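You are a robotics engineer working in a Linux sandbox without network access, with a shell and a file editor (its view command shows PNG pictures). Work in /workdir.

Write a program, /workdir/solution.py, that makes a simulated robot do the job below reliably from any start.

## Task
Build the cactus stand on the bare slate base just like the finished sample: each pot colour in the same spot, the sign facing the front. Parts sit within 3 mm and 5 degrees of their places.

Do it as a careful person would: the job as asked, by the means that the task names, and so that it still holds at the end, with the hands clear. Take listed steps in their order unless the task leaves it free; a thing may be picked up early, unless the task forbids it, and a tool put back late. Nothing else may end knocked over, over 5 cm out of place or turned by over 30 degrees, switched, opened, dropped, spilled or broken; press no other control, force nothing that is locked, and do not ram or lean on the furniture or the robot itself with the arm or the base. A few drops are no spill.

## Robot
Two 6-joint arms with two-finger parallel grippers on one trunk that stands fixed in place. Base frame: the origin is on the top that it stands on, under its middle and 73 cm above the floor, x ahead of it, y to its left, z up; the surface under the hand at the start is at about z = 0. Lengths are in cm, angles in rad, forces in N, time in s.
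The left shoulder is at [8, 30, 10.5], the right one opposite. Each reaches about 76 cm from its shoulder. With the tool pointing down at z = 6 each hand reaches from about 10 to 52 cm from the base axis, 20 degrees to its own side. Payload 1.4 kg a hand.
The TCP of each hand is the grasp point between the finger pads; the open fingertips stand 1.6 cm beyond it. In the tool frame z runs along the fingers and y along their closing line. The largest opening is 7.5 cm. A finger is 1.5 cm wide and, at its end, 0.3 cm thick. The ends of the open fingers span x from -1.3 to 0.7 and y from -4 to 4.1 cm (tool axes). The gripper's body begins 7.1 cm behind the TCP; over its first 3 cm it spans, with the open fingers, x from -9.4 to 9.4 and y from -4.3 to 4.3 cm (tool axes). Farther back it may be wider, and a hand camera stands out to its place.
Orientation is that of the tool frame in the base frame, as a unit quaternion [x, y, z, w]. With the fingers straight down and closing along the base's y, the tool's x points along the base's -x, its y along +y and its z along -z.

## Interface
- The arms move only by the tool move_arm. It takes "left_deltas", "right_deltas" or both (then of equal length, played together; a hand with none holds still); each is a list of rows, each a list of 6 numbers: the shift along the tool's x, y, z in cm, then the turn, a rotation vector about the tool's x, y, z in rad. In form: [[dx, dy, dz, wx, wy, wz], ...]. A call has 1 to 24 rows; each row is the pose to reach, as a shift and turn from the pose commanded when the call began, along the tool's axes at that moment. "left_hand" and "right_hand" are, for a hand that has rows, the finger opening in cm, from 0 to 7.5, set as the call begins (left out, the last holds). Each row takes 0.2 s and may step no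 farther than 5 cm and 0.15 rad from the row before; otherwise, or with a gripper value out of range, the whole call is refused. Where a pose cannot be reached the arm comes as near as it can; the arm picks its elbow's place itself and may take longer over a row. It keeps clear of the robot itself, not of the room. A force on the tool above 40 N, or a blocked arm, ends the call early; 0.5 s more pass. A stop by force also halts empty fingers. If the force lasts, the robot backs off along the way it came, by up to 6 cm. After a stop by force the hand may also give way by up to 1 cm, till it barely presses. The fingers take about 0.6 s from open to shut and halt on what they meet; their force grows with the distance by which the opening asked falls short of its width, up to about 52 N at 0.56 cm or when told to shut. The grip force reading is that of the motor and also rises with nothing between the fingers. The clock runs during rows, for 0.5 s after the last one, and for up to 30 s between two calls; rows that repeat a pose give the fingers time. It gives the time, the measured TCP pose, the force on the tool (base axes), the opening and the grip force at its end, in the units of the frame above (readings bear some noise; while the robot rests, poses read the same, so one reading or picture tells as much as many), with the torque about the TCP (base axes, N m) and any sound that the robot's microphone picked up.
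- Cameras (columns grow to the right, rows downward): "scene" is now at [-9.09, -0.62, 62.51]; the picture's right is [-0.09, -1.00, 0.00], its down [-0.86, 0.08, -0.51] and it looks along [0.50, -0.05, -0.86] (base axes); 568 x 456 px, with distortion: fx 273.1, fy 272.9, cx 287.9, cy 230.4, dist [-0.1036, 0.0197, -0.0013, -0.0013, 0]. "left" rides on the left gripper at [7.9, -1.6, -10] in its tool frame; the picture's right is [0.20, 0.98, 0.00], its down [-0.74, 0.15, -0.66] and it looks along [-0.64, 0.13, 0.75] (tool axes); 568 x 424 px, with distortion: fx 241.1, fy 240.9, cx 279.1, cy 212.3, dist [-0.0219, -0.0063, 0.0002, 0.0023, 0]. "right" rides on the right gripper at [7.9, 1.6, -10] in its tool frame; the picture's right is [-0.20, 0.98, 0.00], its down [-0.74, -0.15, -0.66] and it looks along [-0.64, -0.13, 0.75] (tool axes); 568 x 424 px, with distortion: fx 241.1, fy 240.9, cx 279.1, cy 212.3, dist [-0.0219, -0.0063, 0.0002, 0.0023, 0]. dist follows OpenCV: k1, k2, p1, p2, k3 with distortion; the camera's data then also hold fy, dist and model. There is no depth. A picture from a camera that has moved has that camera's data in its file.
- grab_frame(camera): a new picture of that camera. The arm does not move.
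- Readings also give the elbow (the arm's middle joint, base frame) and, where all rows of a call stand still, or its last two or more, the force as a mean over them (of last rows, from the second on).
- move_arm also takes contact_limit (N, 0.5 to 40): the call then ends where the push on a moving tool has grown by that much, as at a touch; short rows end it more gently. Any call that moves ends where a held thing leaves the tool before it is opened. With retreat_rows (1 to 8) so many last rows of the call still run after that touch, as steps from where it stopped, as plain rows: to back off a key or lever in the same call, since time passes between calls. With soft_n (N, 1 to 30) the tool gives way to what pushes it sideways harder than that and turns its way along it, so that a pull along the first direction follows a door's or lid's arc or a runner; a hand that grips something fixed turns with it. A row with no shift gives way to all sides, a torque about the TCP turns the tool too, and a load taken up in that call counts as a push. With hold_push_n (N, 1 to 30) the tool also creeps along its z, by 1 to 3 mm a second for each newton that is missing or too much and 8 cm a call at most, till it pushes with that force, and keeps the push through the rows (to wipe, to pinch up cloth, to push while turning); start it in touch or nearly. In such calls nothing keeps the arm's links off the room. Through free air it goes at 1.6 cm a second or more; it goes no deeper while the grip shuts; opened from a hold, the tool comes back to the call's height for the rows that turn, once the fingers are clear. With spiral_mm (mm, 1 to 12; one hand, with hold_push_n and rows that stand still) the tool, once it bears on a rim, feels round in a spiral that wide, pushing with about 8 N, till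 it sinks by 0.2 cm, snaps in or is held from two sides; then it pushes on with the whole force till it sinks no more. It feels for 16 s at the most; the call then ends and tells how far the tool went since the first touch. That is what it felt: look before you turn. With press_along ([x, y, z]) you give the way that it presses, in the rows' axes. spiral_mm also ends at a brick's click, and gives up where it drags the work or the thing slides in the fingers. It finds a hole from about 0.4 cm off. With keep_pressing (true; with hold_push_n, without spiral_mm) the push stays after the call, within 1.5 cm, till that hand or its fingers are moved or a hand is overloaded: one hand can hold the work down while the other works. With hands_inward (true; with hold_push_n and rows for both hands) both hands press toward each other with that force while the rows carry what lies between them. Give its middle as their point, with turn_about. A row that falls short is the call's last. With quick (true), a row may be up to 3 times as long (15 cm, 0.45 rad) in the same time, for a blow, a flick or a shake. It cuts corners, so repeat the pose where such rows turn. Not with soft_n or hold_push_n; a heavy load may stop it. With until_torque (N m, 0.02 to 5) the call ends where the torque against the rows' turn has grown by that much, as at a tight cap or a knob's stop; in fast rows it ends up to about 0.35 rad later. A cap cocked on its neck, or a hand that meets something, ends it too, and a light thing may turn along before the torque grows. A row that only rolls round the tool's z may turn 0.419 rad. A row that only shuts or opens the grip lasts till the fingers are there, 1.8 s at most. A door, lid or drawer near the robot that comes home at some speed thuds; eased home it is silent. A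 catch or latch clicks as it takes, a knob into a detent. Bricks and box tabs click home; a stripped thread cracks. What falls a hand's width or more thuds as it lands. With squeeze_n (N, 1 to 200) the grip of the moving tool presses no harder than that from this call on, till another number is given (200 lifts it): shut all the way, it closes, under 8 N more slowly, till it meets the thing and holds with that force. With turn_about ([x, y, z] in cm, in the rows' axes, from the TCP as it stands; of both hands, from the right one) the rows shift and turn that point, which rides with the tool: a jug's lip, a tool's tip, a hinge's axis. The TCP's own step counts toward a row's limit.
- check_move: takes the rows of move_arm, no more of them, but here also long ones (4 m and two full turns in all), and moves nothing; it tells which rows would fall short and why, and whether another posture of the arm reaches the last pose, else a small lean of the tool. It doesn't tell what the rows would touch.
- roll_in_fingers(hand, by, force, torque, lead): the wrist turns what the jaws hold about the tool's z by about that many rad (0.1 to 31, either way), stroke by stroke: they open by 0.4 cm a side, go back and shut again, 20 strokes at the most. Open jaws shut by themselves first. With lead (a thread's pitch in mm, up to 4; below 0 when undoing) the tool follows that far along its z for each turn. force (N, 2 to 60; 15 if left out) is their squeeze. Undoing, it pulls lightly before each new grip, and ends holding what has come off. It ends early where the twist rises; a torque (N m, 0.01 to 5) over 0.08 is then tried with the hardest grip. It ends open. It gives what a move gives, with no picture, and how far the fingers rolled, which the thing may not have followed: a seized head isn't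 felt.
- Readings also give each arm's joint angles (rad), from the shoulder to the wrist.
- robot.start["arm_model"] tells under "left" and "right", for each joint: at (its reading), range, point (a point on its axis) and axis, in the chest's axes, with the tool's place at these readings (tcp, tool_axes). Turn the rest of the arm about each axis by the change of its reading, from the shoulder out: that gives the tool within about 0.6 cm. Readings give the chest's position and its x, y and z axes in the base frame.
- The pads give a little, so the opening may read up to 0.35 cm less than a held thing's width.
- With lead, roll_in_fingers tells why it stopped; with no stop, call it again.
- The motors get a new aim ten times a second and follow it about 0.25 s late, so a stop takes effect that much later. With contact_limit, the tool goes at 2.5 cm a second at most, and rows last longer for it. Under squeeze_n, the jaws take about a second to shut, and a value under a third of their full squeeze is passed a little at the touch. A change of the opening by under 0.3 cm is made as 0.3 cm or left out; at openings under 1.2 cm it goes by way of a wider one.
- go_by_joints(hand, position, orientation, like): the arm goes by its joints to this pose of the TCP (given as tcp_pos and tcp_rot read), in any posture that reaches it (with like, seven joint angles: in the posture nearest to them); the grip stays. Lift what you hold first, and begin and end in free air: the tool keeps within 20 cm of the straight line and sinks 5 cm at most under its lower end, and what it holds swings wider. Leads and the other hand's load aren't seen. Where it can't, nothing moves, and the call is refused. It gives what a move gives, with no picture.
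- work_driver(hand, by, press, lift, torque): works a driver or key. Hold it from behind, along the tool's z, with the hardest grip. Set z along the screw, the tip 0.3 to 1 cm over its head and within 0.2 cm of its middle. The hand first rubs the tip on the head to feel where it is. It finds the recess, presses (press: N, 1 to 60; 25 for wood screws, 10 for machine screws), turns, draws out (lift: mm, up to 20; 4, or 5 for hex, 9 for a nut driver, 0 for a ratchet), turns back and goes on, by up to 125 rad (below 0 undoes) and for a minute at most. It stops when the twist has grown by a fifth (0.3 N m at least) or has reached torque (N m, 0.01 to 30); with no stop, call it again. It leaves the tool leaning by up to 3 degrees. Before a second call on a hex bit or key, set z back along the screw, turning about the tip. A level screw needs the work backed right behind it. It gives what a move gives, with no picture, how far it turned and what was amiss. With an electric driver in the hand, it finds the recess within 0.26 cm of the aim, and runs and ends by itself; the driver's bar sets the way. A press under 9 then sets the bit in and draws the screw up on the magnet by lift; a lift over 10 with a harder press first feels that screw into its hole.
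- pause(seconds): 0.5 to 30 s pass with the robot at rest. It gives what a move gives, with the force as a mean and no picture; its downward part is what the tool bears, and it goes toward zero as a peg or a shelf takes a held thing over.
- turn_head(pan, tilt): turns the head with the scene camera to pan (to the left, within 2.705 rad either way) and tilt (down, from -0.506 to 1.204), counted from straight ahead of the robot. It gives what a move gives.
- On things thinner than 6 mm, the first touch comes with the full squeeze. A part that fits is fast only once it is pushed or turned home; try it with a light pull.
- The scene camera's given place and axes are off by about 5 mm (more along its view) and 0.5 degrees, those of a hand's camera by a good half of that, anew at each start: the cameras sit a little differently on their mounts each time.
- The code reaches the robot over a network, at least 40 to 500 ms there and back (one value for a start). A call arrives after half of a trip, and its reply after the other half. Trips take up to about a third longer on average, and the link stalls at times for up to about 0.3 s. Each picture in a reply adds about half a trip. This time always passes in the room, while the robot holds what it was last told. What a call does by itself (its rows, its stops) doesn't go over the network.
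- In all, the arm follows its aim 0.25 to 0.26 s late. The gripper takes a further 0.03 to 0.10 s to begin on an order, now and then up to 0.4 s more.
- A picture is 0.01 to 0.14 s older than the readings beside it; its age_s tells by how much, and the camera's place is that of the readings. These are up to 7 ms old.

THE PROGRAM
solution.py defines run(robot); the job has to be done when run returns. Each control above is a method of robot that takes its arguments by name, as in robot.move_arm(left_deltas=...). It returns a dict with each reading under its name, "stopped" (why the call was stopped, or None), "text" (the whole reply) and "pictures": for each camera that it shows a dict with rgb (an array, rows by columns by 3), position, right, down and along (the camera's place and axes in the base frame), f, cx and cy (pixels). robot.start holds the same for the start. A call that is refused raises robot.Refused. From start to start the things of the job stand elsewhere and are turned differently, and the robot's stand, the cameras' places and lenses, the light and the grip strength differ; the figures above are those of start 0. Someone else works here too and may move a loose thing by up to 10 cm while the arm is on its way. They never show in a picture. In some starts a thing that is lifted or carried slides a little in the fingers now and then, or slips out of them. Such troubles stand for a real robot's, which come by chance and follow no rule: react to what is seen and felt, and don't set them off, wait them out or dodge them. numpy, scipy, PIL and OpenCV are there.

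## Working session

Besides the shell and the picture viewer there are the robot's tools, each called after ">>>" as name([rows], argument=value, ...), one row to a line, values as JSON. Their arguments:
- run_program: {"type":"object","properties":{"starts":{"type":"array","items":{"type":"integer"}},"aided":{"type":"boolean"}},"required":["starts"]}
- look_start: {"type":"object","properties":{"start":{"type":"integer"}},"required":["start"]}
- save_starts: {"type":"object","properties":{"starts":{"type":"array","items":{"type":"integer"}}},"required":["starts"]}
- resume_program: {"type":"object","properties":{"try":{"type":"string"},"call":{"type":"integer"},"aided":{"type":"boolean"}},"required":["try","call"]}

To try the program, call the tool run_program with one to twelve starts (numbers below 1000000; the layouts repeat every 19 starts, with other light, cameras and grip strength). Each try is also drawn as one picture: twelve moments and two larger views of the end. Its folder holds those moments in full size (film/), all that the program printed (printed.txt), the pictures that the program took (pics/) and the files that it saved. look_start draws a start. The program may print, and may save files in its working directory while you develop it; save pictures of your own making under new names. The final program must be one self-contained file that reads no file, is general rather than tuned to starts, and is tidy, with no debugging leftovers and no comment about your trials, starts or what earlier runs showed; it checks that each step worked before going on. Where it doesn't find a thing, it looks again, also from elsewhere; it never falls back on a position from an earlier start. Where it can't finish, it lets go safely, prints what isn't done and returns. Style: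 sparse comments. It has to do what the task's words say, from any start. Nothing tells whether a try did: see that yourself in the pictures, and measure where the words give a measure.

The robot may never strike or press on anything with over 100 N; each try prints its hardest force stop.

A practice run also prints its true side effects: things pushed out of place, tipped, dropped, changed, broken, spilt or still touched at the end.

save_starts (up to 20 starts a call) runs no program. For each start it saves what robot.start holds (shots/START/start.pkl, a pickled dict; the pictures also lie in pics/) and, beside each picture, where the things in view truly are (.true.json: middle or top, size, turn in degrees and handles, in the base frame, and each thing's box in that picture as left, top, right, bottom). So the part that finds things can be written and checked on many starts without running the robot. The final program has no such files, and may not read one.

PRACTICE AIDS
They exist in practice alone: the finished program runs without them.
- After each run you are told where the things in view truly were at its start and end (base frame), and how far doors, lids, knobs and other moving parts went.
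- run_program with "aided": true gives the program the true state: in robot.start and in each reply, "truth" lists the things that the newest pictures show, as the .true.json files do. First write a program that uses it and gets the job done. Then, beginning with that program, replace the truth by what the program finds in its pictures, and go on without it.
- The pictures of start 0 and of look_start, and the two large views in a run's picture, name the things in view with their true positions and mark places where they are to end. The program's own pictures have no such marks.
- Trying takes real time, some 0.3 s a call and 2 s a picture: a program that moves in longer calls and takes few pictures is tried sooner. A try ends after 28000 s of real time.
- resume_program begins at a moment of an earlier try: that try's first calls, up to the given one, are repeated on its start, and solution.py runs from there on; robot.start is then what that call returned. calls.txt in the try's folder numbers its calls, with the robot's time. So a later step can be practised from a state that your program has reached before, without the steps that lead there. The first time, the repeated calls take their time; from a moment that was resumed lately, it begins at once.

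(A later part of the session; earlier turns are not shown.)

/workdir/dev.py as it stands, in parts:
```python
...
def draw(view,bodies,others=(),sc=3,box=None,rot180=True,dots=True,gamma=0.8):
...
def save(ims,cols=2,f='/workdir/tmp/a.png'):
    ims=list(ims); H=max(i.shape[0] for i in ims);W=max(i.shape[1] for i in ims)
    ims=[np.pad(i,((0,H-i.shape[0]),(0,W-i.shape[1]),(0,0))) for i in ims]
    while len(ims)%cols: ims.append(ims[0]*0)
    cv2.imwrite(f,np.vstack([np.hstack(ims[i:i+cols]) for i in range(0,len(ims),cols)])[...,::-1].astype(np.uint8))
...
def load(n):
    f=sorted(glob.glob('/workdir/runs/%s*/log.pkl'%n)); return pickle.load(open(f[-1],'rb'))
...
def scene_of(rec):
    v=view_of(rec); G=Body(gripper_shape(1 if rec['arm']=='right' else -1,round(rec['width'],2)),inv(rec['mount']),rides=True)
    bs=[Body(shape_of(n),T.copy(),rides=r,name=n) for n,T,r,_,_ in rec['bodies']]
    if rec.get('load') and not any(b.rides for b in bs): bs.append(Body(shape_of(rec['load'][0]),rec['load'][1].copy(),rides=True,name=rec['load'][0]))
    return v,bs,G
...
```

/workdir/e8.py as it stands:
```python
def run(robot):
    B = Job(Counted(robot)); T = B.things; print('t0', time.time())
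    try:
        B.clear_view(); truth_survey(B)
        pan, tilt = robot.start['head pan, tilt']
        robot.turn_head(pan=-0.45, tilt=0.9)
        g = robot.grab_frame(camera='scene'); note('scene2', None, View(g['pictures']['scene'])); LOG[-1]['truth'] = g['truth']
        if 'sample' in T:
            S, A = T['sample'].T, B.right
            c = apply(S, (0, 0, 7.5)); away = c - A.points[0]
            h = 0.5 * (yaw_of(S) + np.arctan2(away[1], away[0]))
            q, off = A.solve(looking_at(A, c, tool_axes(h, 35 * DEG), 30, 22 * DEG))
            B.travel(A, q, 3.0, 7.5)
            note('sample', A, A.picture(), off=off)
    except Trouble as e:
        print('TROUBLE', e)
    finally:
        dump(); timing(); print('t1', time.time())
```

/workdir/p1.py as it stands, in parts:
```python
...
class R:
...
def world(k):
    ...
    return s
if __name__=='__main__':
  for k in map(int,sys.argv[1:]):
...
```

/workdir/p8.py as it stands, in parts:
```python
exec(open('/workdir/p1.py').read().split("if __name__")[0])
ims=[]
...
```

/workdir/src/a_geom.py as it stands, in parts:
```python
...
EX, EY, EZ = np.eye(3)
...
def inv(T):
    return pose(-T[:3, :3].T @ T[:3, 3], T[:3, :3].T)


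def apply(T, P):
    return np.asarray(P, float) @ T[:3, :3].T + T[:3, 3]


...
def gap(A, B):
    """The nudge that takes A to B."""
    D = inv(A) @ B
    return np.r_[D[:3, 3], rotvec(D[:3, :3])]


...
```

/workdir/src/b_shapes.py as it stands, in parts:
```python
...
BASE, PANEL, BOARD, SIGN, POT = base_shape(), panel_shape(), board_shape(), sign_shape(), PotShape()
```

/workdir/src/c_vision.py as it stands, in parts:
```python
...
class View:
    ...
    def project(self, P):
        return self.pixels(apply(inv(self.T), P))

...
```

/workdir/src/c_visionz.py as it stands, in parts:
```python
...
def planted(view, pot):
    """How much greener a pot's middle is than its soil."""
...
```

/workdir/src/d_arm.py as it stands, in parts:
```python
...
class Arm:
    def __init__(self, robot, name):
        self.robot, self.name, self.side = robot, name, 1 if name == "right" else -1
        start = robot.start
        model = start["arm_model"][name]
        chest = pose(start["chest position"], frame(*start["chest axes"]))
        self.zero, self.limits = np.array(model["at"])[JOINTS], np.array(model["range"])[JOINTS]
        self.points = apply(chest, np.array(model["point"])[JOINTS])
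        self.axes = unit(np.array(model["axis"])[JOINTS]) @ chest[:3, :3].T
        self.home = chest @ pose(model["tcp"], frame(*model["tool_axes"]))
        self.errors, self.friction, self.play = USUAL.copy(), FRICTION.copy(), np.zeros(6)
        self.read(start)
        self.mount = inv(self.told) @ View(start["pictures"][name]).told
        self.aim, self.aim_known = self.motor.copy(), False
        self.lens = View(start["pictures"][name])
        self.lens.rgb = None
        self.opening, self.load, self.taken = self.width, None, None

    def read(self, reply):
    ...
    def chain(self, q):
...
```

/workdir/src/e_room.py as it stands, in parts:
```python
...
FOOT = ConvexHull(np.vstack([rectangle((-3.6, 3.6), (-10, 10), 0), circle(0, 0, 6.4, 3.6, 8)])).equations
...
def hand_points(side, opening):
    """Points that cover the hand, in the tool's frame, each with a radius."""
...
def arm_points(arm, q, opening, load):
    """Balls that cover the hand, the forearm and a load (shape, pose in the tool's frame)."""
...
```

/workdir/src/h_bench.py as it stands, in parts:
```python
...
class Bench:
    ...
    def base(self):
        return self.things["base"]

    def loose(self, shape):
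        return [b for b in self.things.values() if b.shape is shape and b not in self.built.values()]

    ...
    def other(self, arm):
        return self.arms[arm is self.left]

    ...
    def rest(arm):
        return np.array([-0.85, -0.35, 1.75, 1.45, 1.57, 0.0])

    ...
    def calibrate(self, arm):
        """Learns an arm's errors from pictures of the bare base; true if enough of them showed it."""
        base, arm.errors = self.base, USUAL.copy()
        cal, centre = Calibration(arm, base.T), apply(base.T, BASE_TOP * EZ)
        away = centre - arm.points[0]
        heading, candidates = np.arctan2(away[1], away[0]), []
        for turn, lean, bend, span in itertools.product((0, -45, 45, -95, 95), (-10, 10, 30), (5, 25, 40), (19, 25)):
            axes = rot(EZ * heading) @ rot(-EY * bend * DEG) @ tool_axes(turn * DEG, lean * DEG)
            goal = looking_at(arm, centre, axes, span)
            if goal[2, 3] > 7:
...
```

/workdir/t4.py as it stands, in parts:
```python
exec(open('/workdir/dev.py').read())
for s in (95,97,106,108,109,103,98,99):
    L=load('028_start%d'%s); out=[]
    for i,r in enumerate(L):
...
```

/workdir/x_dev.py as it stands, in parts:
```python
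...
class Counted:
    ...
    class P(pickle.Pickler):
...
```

```bash
cd /workdir; cat > t5.py <<'E'
exec(open('/workdir/p1.py').read().split("if __name__")[0])
B=world(0)
def seg(P,a,b):
    t=np.clip((P-a)@(b-a)/((b-a)@(b-a)),0,1); return np.linalg.norm(P-a-t[:,None]*(b-a),axis=1)
def rep(tag,arm,q,op):
    o=B.other(arm); J=o.chain(B.rest(o))[2]; T,_,K=arm.chain(q); b=hand_points(arm.side,round(op,1)); P=apply(T,b[:,:3])
    d1=seg(P,J[1],J[2])-b[:,3]; d0=seg(P,J[0]*[1,1,0],J[0]*[1,1,0]+6*EZ)-b[:,3]
    foot=((np.c_[P[:,0],np.abs(P[:,1]),P[:,2]]-np.abs(J[0])*[1,1,0])@FOOT[:,:3].T+FOOT[:,3]).max(1)-b[:,3]
    pole=np.hypot(P[:,0]+0.145*P[:,2],P[:,1])-b[:,3]
    F=np.vstack([np.linspace(K[2],K[3],8),K[4]]); fp=np.hypot(F[:,0]+0.145*F[:,2],F[:,1]).min()
    up=seg(P,K[1],K[2])-b[:,3]
    print(tag,arm.name[0],'tcp',T[:3,3].round(1),'oupper %.1f'%d1.min(),P[d1.argmin()].round(0),'ofoot %.1f foot %.1f pole %.1f forearm-pole %.1f own %.1f'%(d0.min(),foot.min(),pole.min(),fp,up.min()),'fore-oupper %.1f'%seg(F,J[1],J[2]).min())
for s in (95,97,106,108,109,98,103):
    L=load('028_start%d'%s)
    for i,r in enumerate(L):
        if r['tag']=='SHORT':
            arm=getattr(B,r['arm']); rep('%d %d SHORT '%(s,i)+r['kw']['text'].split('meet ')[1][:14],arm,r['kw']['last'],r['width'])
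        if r['tag']=='grip' and r['tool'][0,3]<17:
            rep('%d %d ok'%(s,i),getattr(B,r['arm']),r['motor'],L[i-1]['width'])
print(B.right.chain(B.rest(B.right))[2])
for k in (0,1,2,3,5,13): 
    s=R(k).start; print(s['pictures']['scene']['position'],s['chest position'],s.get('head pan, tilt'))
E
python t5.py
```

```text
95 102 SHORT the robot's bo r tcp [ 7.2 -7.3  2.3] oupper 33.0 [ 9. -3. 13.] ofoot 34.0 foot 2.3 pole 5.9 forearm-pole 14.9 own 6.1 fore-oupper 37.5
95 168 SHORT the other arm; l tcp [  7.9 -11.3   8.6] oupper 8.1 [  6. -21.  19.] ofoot 12.8 foot 10.0 pole 6.6 forearm-pole 11.3 own 12.6 fore-oupper 8.4
95 173 SHORT the other arm; l tcp [  7.7 -11.3   8.6] oupper 8.1 [  5. -21.  19.] ofoot 12.9 foot 10.0 pole 6.7 forearm-pole 11.3 own 12.6 fore-oupper 8.4
95 180 SHORT the robot's bo r tcp [ 7.  -7.2  2.4] oupper 32.9 [ 9. -3. 13.] ofoot 33.9 foot 2.4 pole 5.8 forearm-pole 14.9 own 6.2 fore-oupper 37.4
95 187 SHORT the robot's bo r tcp [ 7.  -5.5  2.4] oupper 32.5 [ 9. -3. 14.] ofoot 33.8 foot 2.0 pole 5.7 forearm-pole 15.2 own 8.1 fore-oupper 38.2
95 197 ok l tcp [ 7.3 -6.8  2.6] oupper 16.5 [  5. -14.  12.] ofoot 17.0 foot 9.3 pole 5.1 forearm-pole 10.5 own 20.4 fore-oupper 18.1
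95 238 ok r tcp [ 13.6 -16.6   3.2] oupper 41.8 [ 17. -11.  15.] ofoot 42.7 foot 5.2 pole 17.4 forearm-pole 21.8 own 7.2 fore-oupper 43.1
97 104 ok r tcp [ 13.5 -12.1   1.7] oupper 34.8 [14. -4. 11.] ofoot 34.8 foot 4.6 pole 11.1 forearm-pole 19.9 own 10.1 fore-oupper 38.1
97 205 ok l tcp [ 15.6 -27.2   3.3] oupper 6.3 [ 11. -26.  15.] ofoot 7.3 foot 3.1 pole 25.3 forearm-pole 17.8 own 27.2 fore-oupper 17.3
106 107 ok r tcp [12.9 -2.8  2.1] oupper 26.1 [12.  5. 12.] ofoot 26.5 foot 11.4 pole 7.3 forearm-pole 18.2 own 17.8 fore-oupper 30.5
106 200 ok r tcp [ 14.3 -27.1   2.8] oupper 50.1 [ 11. -24.  16.] ofoot 52.6 foot 2.8 pole 24.9 forearm-pole 30.4 own 5.5 fore-oupper 54.2
106 284 ok r tcp [ 12.  -14.5   2.6] oupper 38.9 [15. -8. 14.] ofoot 39.7 foot 4.3 pole 14.4 forearm-pole 18.1 own 9.0 fore-oupper 39.5
106 357 ok l tcp [ 16.5 -22.4   3.6] oupper 6.5 [ 13. -28.  14.] ofoot 8.9 foot 4.5 pole 17.3 forearm-pole 16.5 own 23.6 fore-oupper 14.5
108 151 ok r tcp [8.1 7.3 2.4] oupper 15.7 [ 6. 15. 12.] ofoot 15.9 foot 9.0 pole 7.1 forearm-pole 12.1 own 20.0 fore-oupper 16.9
108 298 SHORT the other arm; l tcp [ 16.4 -26.8   2.6] oupper 4.6 [ 11. -30.  13.] ofoot 6.8 foot 3.3 pole 19.3 forearm-pole 15.8 own 27.9 fore-oupper 13.1
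109 98 ok l tcp [12.3  1.9  1.8] oupper 25.2 [11. -5. 12.] ofoot 25.0 foot 11.9 pole 8.3 forearm-pole 16.3 own 14.7 fore-oupper 26.8
109 183 SHORT the other arm; l tcp [ 14.8 -25.7   0.9] oupper 5.0 [ 11. -27.  12.] ofoot 6.3 foot 2.1 pole 20.3 forearm-pole 16.8 own 27.7 fore-oupper 15.0
109 190 SHORT the other arm; l tcp [ 15.4 -26.2   1.2] oupper 4.9 [ 12. -29.  12.] ofoot 6.4 foot 2.6 pole 17.8 forearm-pole 16.0 own 28.4 fore-oupper 13.7
109 197 SHORT the other arm; l tcp [ 15.3 -25.7   0.8] oupper 5.4 [ 11. -27.  12.] ofoot 6.7 foot 2.5 pole 20.6 forearm-pole 17.0 own 27.7 fore-oupper 15.4
109 207 ok r tcp [ 14.3 -29.3   2.5] oupper 53.4 [ 14. -26.  16.] ofoot 55.9 foot 2.6 pole 29.0 forearm-pole 32.8 own 5.5 fore-oupper 55.4
98 103 ok l tcp [ 13.2 -15.1   2.5] oupper 10.0 [ 13. -23.  12.] ofoot 10.6 foot 3.0 pole 8.1 forearm-pole 15.2 own 24.4 fore-oupper 13.8
98 134 ok r tcp [9.2 8.9 2.3] oupper 15.4 [ 9. 15. 12.] ofoot 16.0 foot 7.6 pole 8.3 forearm-pole 13.1 own 21.6 fore-oupper 18.0
98 204 SHORT the other arm; l tcp [ 15.7 -25.9   4.1] oupper 5.1 [ 11. -28.  15.] ofoot 7.4 foot 3.3 pole 21.3 forearm-pole 16.7 own 26.9 fore-oupper 15.1
98 211 SHORT the other arm; l tcp [ 15.1 -25.9   3.1] oupper 5.1 [ 10. -26.  14.] ofoot 6.9 foot 2.4 pole 24.0 forearm-pole 16.6 own 26.2 fore-oupper 15.1
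98 221 ok l tcp [ 15.1 -25.7   3.6] oupper 6.3 [ 11. -26.  15.] ofoot 7.3 foot 2.9 pole 17.4 forearm-pole 16.5 own 29.4 fore-oupper 15.9
103 107 ok l tcp [11.8 10.9  2.3] oupper 37.4 [ 5.  7. 11.] ofoot 37.2 foot 5.0 pole 9.9 forearm-pole 18.0 own 11.2 fore-oupper 38.1
103 190 ok r tcp [ 12.1 -20.1   2.9] oupper 44.5 [ 14. -19.  19.] ofoot 45.3 foot 2.3 pole 19.3 forearm-pole 25.1 own 5.8 fore-oupper 45.3
[[  5.99  -29.98    6.4  ]
 [  7.311 -31.482  10.49 ]
 [  1.341 -24.68   35.291]
 [ 16.598 -42.051  45.365]
 [ 20.498 -46.498  39.415]
 [ 18.669 -44.409  34.903]]
[-9.09 -0.62 62.51] [-0.01, 0.02, 10.49] [-0.089, 1.04]
[-9.04 -0.83 62.73] [0.01, -0.01, 10.5] [-0.119, 1.021]
[-9.35  0.45 62.38] [0.0, 0.0, 10.51] [0.068, 1.072]
[-8.61 -0.26 63.15] [0.0, -0.02, 10.49] [-0.035, 0.963]
[-10.09  -2.16  62.04] [0.01, 0.01, 10.49] [-0.351, 1.124]
[-9.98 -1.86 62.05] [0.0, -0.01, 10.48] [-0.3, 1.122]
```

```bash
cd /workdir; python - <<'E'
exec(open('/workdir/dev.py').read())
ims=[]
for s in (95,97,106,108,109,103):
    L=load('028_start%d'%s)
    i=[i for i,r in enumerate(L) if r['tag']=='aside' and r['bodies'][0][0]=='sign'][1]
    v,bs,G=scene_of(L[i]); im=draw(v,bs[:1],bs[1:]+[G],sc=5,gamma=0.8); c=(np.array([v.w,v.h])-v.project(apply(bs[0].T,(0,0,1))))*5; c=c.astype(int)
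    im=np.ascontiguousarray(im[max(c[1]-170,0):c[1]+230,max(c[0]-400,0):c[0]+400]); cv2.putText(im,'%d %d %.2f'%(s,i,L[i]['kw']['score']),(5,20),0,.7,(255,255,0),2); ims.append(im)
save(ims,2)
E
```

```text
(no output)
```

View /workdir/tmp/a.png

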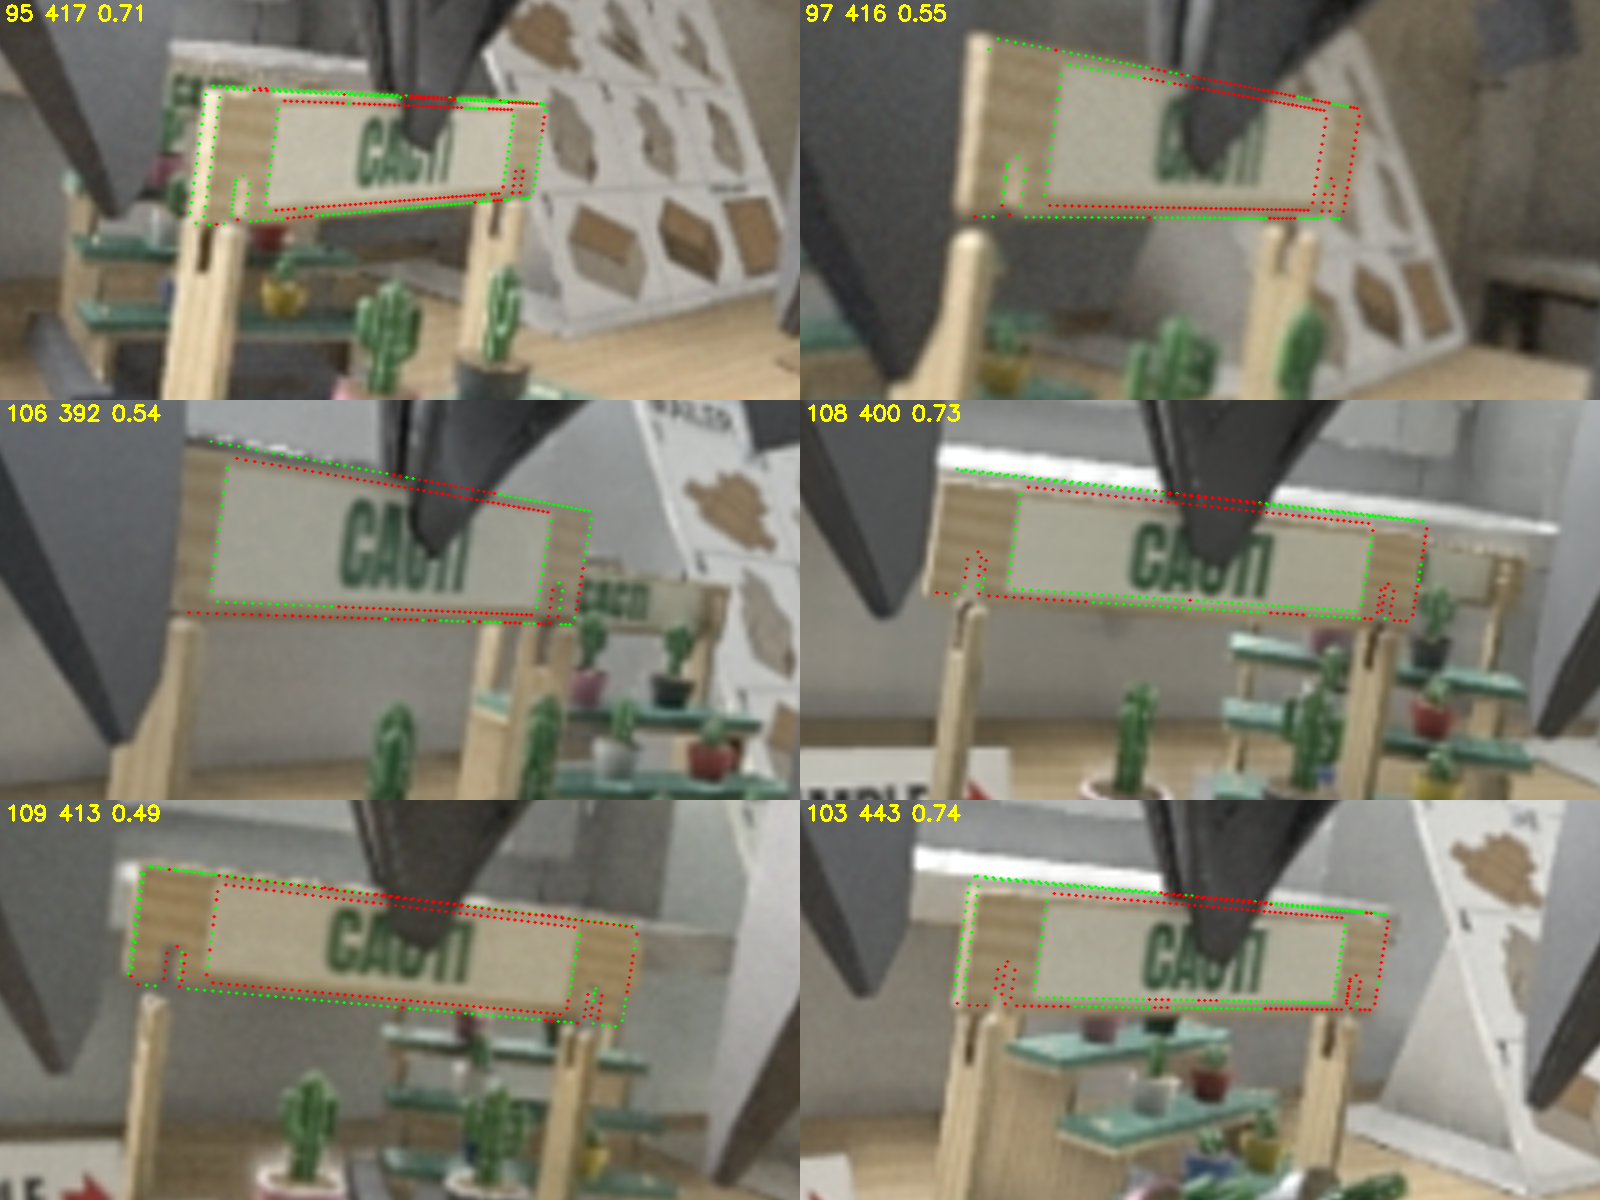

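```bash
cd /workdir; for s in 106 108 98; do grep -B2 -A7 "TROUBLE the .* isn't" runs/028_start$s/log.txt | grep -v "snapshot\|settle\|^--" | cut -c1-100 | head -9; done; python - <<'E'
exec(open('/workdir/dev.py').read())
ims=[]
for s in (106,108,98):
    L=load('028_start%d'%s)
    i=[i for i,r in enumerate(L) if r['tag'].startswith('TROUBLE the') and "isn't" in r['tag']][0]-1
    v,bs,G=scene_of(L[i]); ims.append(draw(v,bs,[G],sc=1,gamma=0.8))
save(ims,3)
E
```

```text
332 part pot 11 l score=0.71 d=[-1.07,0.3,-0.2,-0.,-0.,0.] n=126.
333 part pot 11 l score=0.42 d=[0.09,-0.05,0.04,0.,0.,0.] n=107.
334 TROUBLE the pot 11 isn't where it was 
336 survey  things=[('rack', 43.2, 5.8, -1), ('holder', 41.0, -8.5, -1), ('sign', 41.0, -8.5, -1), (
337 inspect pot 14 r score=0.5 d=[0.03,-0.37,-0.05] tint=[3.71,0.1,0.06] planted=-0.01
338 inspect pot 15 r score=0.6 d=[0.27,-0.16,0.13] tint=[3.87,0.,-0.01] planted=-0.51
339 inspect pot 15 r score=0.58 d=[0.02,0.12,-0.05] tint=[3.89,0.01,0.] planted=-0.48
340 inspect pot 16 l score=0.41 d=[0.14,0.96,-0.03] tint=[2.75,0.33,0.29] planted=-0.01
341 survey  things=[('rack', 43.2, 5.8, -1), ('holder', 41.0, -8.5, -1), ('sign', 41.0, -8.5, -1), (
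140 part board 3 r score=0.9 d=[0.33,0.06,0.46,-0.12,-0.19,0.18] n=252.
141 part board 3 r score=0. d=[0.,0.,0.,-0.,-0.,-0.] n=245.
142 TROUBLE the board 3 isn't where it was 
144 survey  things=[('rack', 44.2, 2.5, -1), ('holder', 42.0, -12.2, -1), ('sign', 42.0, -12.2, -1),
145 plan ('board', 1) board 16 r cost=0.27 lean=14. turn=0.
146 part board 16 r score=0.95 d=[0.02,-0.09,0.65,-0.18,-0.21,-0.03] n=252.
147 part board 16 r score=0.92 d=[0.1,-0.05,-0.1,0.27,-0.06,-0.06] n=251.
149 part board 16 r score=0.96 d=[0.03,0.02,-0.13,0.24,0.09,-0.12] n=250.
190 plan ('pot', 2, 1) pot 6 l cost=2.83 lean=29. turn=0.
191 part pot 6 l score=0.54 d=[0.17,0.05,-0.,0.,0.,-0.] n=112.
192 TROUBLE the pot 6 isn't where it was 
194 survey  things=[('rack', 45.2, 7.5, 5), ('holder', 42.2, -6.8, -1), ('sign', 42.2, -6.8, -1), ('
195 inspect pot 14 r score=0.42 d=[0.04,-0.19,-0.01] tint=[3.65,0.24,0.11] planted=-0.
196 inspect pot 16 r score=0.49 d=[0.38,-0.13,0.14] tint=[3.84,-0.02,-0.05] planted=-0.41
197 inspect pot 15 r score=0.45 d=[0.85,-0.96,0.01] tint=[3.71,0.,-0.06] planted=-0.25
198 inspect pot 16 r score=0.57 d=[0.28,0.39,-0.08] tint=[3.83,-0.03,-0.03] planted=-0.52
199 inspect pot 16 r score=0.51 d=[0.03,-0.,0.02] tint=[3.74,-0.01,-0.07] planted=-0.54
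```

View /workdir/tmp/a.png

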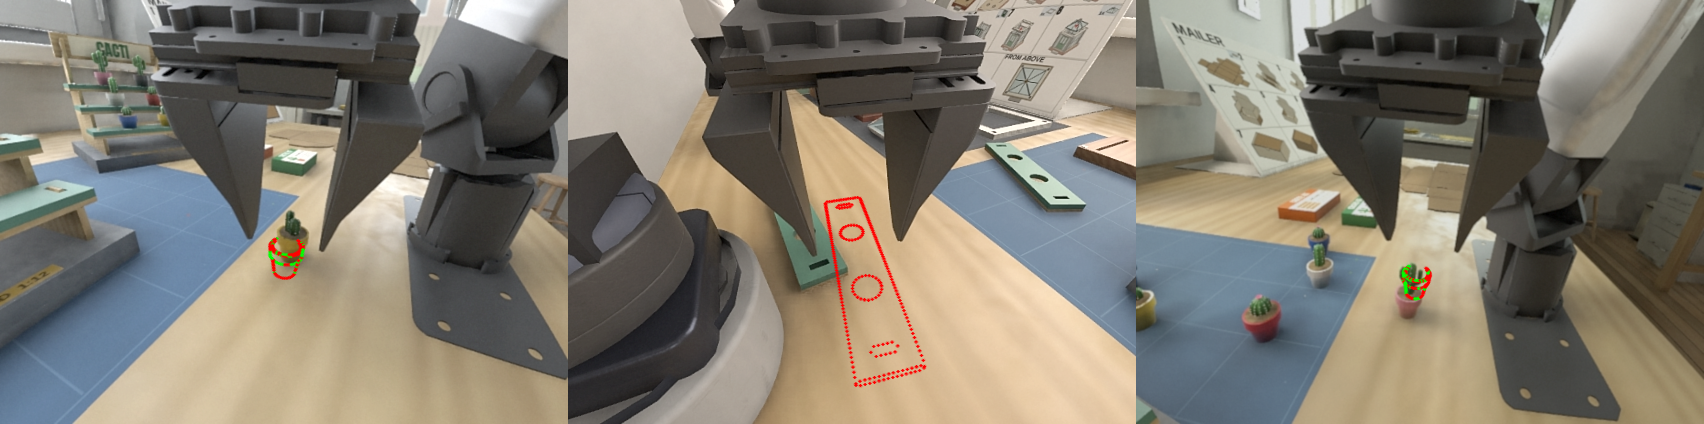

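```bash
cd /workdir; cat > t6.py <<'E'
exec(open('/workdir/p1.py').read().split("if __name__")[0])
for s in (95,97,106,108,109,98,103,99):
    L=load('028_start%d'%s); W=world(s%19); tb=W.base.T
    eb=[r for r in L if r['tag']=='calibrate'][-1]['bodies'][0][1]; M=tb@inv(eb); P=np.array([b.T[:3,3] for b in W.loose(POT)]); out={}
    for i,r in enumerate(L):
        if r['tag']=='stand': eb=r['bodies'][0][1]
        if r['tag'].startswith(('inspect','part pot')) and r['kw']['score']>0.6:
            p=apply(M,r['bodies'][0][1][:3,3]); k=np.linalg.norm(P-p,axis=1).argmin()
            if np.linalg.norm(P[k]-p)<4: out.setdefault(k,[]).append(r['tag'][0]+r['arm'][0]+'(%.1f,%.1f,%.1f)'%tuple(p-P[k]))
    print(s,gap(tb,inv(M)@tb)[[0,1,5]]*[1,1,57])
    for k,v in out.items():
        if any(x[1]=='l' for x in v): print('  ',P[k][:2],' '.join(v[:7]))
    c=[r for r in L if r['tag']=='calibrate' and r['arm']=='left']; print('  ',np.round(c[-1]['kw']['misfits'],1),np.round([r['kw']['score'] for r in c],2))
E
python t6.py
```

```text
95 [ 0.209 -0.546  0.265]
   [ 19.4 -23.7] ir(-0.4,0.1,-0.1) pl(0.3,0.1,0.1) pl(0.0,-0.2,0.0)
   [2.1 3.9 5.3 3.9 3.4 5.9 2.9 4.2] [0.99 1.   1.   0.99 0.91 0.92 0.93 0.92]
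97 [ 0.365  0.892 -0.38 ]
   [ 23.  -21.3] ir(0.1,0.4,0.0) pl(0.3,0.1,0.1) pl(0.3,-0.3,0.0) pl(0.2,-0.5,0.0)
   [ 15.7 -27.6] ir(-0.1,0.5,-0.0) pl(0.1,-0.7,0.3) pl(-0.2,-0.4,0.1) pl(-0.1,-0.5,0.3)
   [3.2 2.5 3.4 4.8 2.9 3.6 2.3 2.4] [0.99 0.97 1.   0.99 0.93 0.92 0.93 0.95]
106 [-0.514 -0.969 -0.583]
   [ 17.  -22.7] ir(-0.0,-0.6,-0.2) pl(0.0,0.5,-0.4) ir(0.3,-0.5,-0.2) pl(0.1,0.6,-0.3) pl(0.1,0.1,-0.1) pl(0.1,-0.2,0.2)
   [3.4 2.6 4.4 4.2 5.8 2.4 3.7 4. ] [0.98 0.99 1.   1.   0.88 0.93 0.94 0.94]
108 [0.578 0.128 0.066]
   [ 17. -26.] ir(0.1,-0.2,0.0) pl(0.5,-0.5,-0.0) pl(0.4,-0.5,-0.0) pr(-0.1,-0.2,-0.1) pr(-0.1,-0.2,-0.1) pr(-0.0,-0.2,-0.1)
   [1.6 2.3 4.8 5.7 1.6 2.2 1.2 2.2] [0.99 1.   1.   1.   0.99 0.92 0.92 0.85]
109 [0.703 0.377 0.508]
   [ 14.1 -28.3] ir(0.2,-0.0,-0.0) pl(0.2,0.0,0.1) pl(-0.0,0.1,0.1) pl(0.3,-0.1,-0.0) pl(0.0,-0.1,0.0) pl(0.0,-0.2,0.0) pl(-0.0,-0.0,0.0)
   [ 20.1 -23. ] ir(0.2,0.0,-0.0) pl(0.3,0.4,-0.2) pl(-0.1,-0.1,0.0) pl(0.1,-0.1,-0.1)
   [1.5 1.7 2.4 3.  3.6 1.2 3.1 2.4] [0.99 0.99 1.   0.99 0.97 0.95 0.96 0.98]
98 [0.843 0.687 0.243]
   [ 15.7 -25.9] ir(-0.3,-0.6,-0.1) ir(-0.1,-0.3,-0.0) pl(-0.0,-0.9,-0.1) pl(-0.3,-0.5,-0.0) pl(-0.4,-0.4,-0.0) pl(0.1,-0.6,-0.1) pl(-0.0,-0.6,0.1)
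   [ 24.4 -22.3] ir(-0.2,-0.1,-0.2) pl(0.4,-0.3,-0.1) pl(-0.0,-0.5,-0.0) pl(0.0,-0.5,0.1) ir(-0.4,-2.1,-0.1) ir(-0.8,-2.2,-0.1) ir(-0.2,-1.7,0.1)
   [6.1 2.7 4.4 4.2 5.7 2.7 1.  2.8] [0.99 0.99 1.   0.98 0.9  0.92 0.92 0.95]
103 [ 0.525  0.425 -0.307]
   [ 23.  -16.8] ir(0.1,-0.4,-0.1) pl(0.3,-0.1,0.1) pl(-0.2,-0.2,-0.1) pl(0.1,-0.2,0.1)
   [ 22.7 -21.3] ir(0.1,-0.5,-0.1) pl(-0.0,-0.1,-0.2) pl(0.1,-0.3,-0.0) pl(0.1,-0.3,0.1)
   [2.5 3.6 2.6 4.3 4.5 2.7 3.7 2.6] [1.   1.   1.   1.   0.89 0.93 0.93 0.92]
99 [-0.842  3.397  0.347]
   [ 18.4 -21.1] ir(-0.1,-2.6,0.0) pl(0.4,-2.6,0.1) pl(0.0,-2.8,0.1) pl(0.0,-2.9,0.1) pl(-0.5,2.7,0.1) pl(-0.5,2.5,0.1)
   [ 17.8 -15.5] ir(-0.2,-2.7,0.1) pl(0.3,-2.7,0.0)
   [2.2 4.9 3.5 5.8 3.8 1.8 3.6 3.8] [0.94 0.98 0.99 0.99 0.56 0.49 0.37 0.46 0.93 0.96 0.98 0.99 0.89 0.91 0.93 0.92]
```

```bash
cd /workdir; cp -r src src_028; cat > t7.py <<'E'
exec(open('/workdir/p1.py').read().split("if __name__")[0])
B=world(0); A=B.right
for q in ([-.85,-.35,1.75,1.45,1.57,0],[-1.0,0.05,1.5,1.45,1.57,0],[-1.0,0.0,1.6,1.5,1.57,0],[-1.1,0.05,1.45,1.3,1.57,0],[-1.1,0.1,1.4,1.45,1.57,0]):
    T,_,J=A.chain(np.array(q)); b=arm_points(A,np.array(q),7.5,None); print(q,T[:3,3].round(1),T[:3,2].round(2),J[2].round(1),J[3].round(1),(b[:,2]-b[:,3]).min().round(1))
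import collections
v=collections.defaultdict(list)
for s in (95,97,106,108,109,98,103,99):
    L=load('028_start%d'%s)
    for i,r in enumerate(L):
        t=r['tag'].split()[0]
        if t in('part','load','placed') and r['bodies'][0][0].startswith('pot'):
            vw,bs,G=scene_of(r); p=planted(vw,bs[0]); v[t].append(p)
            if p<0.2: print(s,i,t,round(r['kw']['score'],2),round(p,2),end='; ')
for t in v: print('\n',t,np.percentile(v[t],[5,10,25,50,75]))
E
python t7.py
```

```text
[-0.85, -0.35, 1.75, 1.45, 1.57, 0] [ 18.4 -44.1  21.1] [ 0.19 -0.22 -0.96] [  1.3 -24.7  35.3] [ 16.6 -42.1  45.4] 19.5
[-1.0, 0.05, 1.5, 1.45, 1.57, 0] [ 20.4 -52.5  19. ] [ 0.08 -0.12 -0.99] [  7.8 -32.8  36.9] [ 21.  -53.3  43.4] 17.3
[-1.0, 0.0, 1.6, 1.5, 1.57, 0] [ 18.6 -49.5  18. ] [ 0.02 -0.03 -1.  ] [  7.1 -31.7  36.9] [ 20.4 -52.4  42.2] 16.4
[-1.1, 0.05, 1.45, 1.3, 1.57, 0] [ 20.2 -57.8  20.5] [ 0.15 -0.3  -0.94] [  7.5 -32.9  36.9] [ 18.4 -54.3  44.6] 18.7
[-1.1, 0.1, 1.4, 1.45, 1.57, 0] [ 19.1 -55.7  20. ] [ 0.09 -0.17 -0.98] [  8.1 -34.1  36.8] [ 19.  -55.5  44.5] 18.4
106 333 part 0.42 -0.0; 109 335 placed 0.56 -0.06; 98 191 part 0.54 -0.2; 98 436 load 0.69 0.09; 98 439 load 0.69 0.06; 98 443 load 0.64 0.15; 98 447 load 0.61 0.15; 98 452 load 0.61 0.03; 98 456 load 0.67 0.02; 98 460 load 0.72 0.08; 98 465 load 0.77 0.04; 98 469 load 0.82 0.03; 98 473 load 0.68 0.07; 98 480 load 0.61 0.08; 98 484 part 0.5 -0.24; 103 337 load 0.72 -0.3; 103 347 load 0.69 0.18; 103 351 load 0.77 -0.02; 103 360 load 0.76 -0.06; 103 374 placed 0.68 0.13; 99 280 placed 0.36 -0.31; 
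 part [0.302 0.35  0.401 0.452 0.506]

 load [0.228 0.295 0.355 0.405 0.448]

 placed [0.173 0.354 0.4   0.437 0.476]
```

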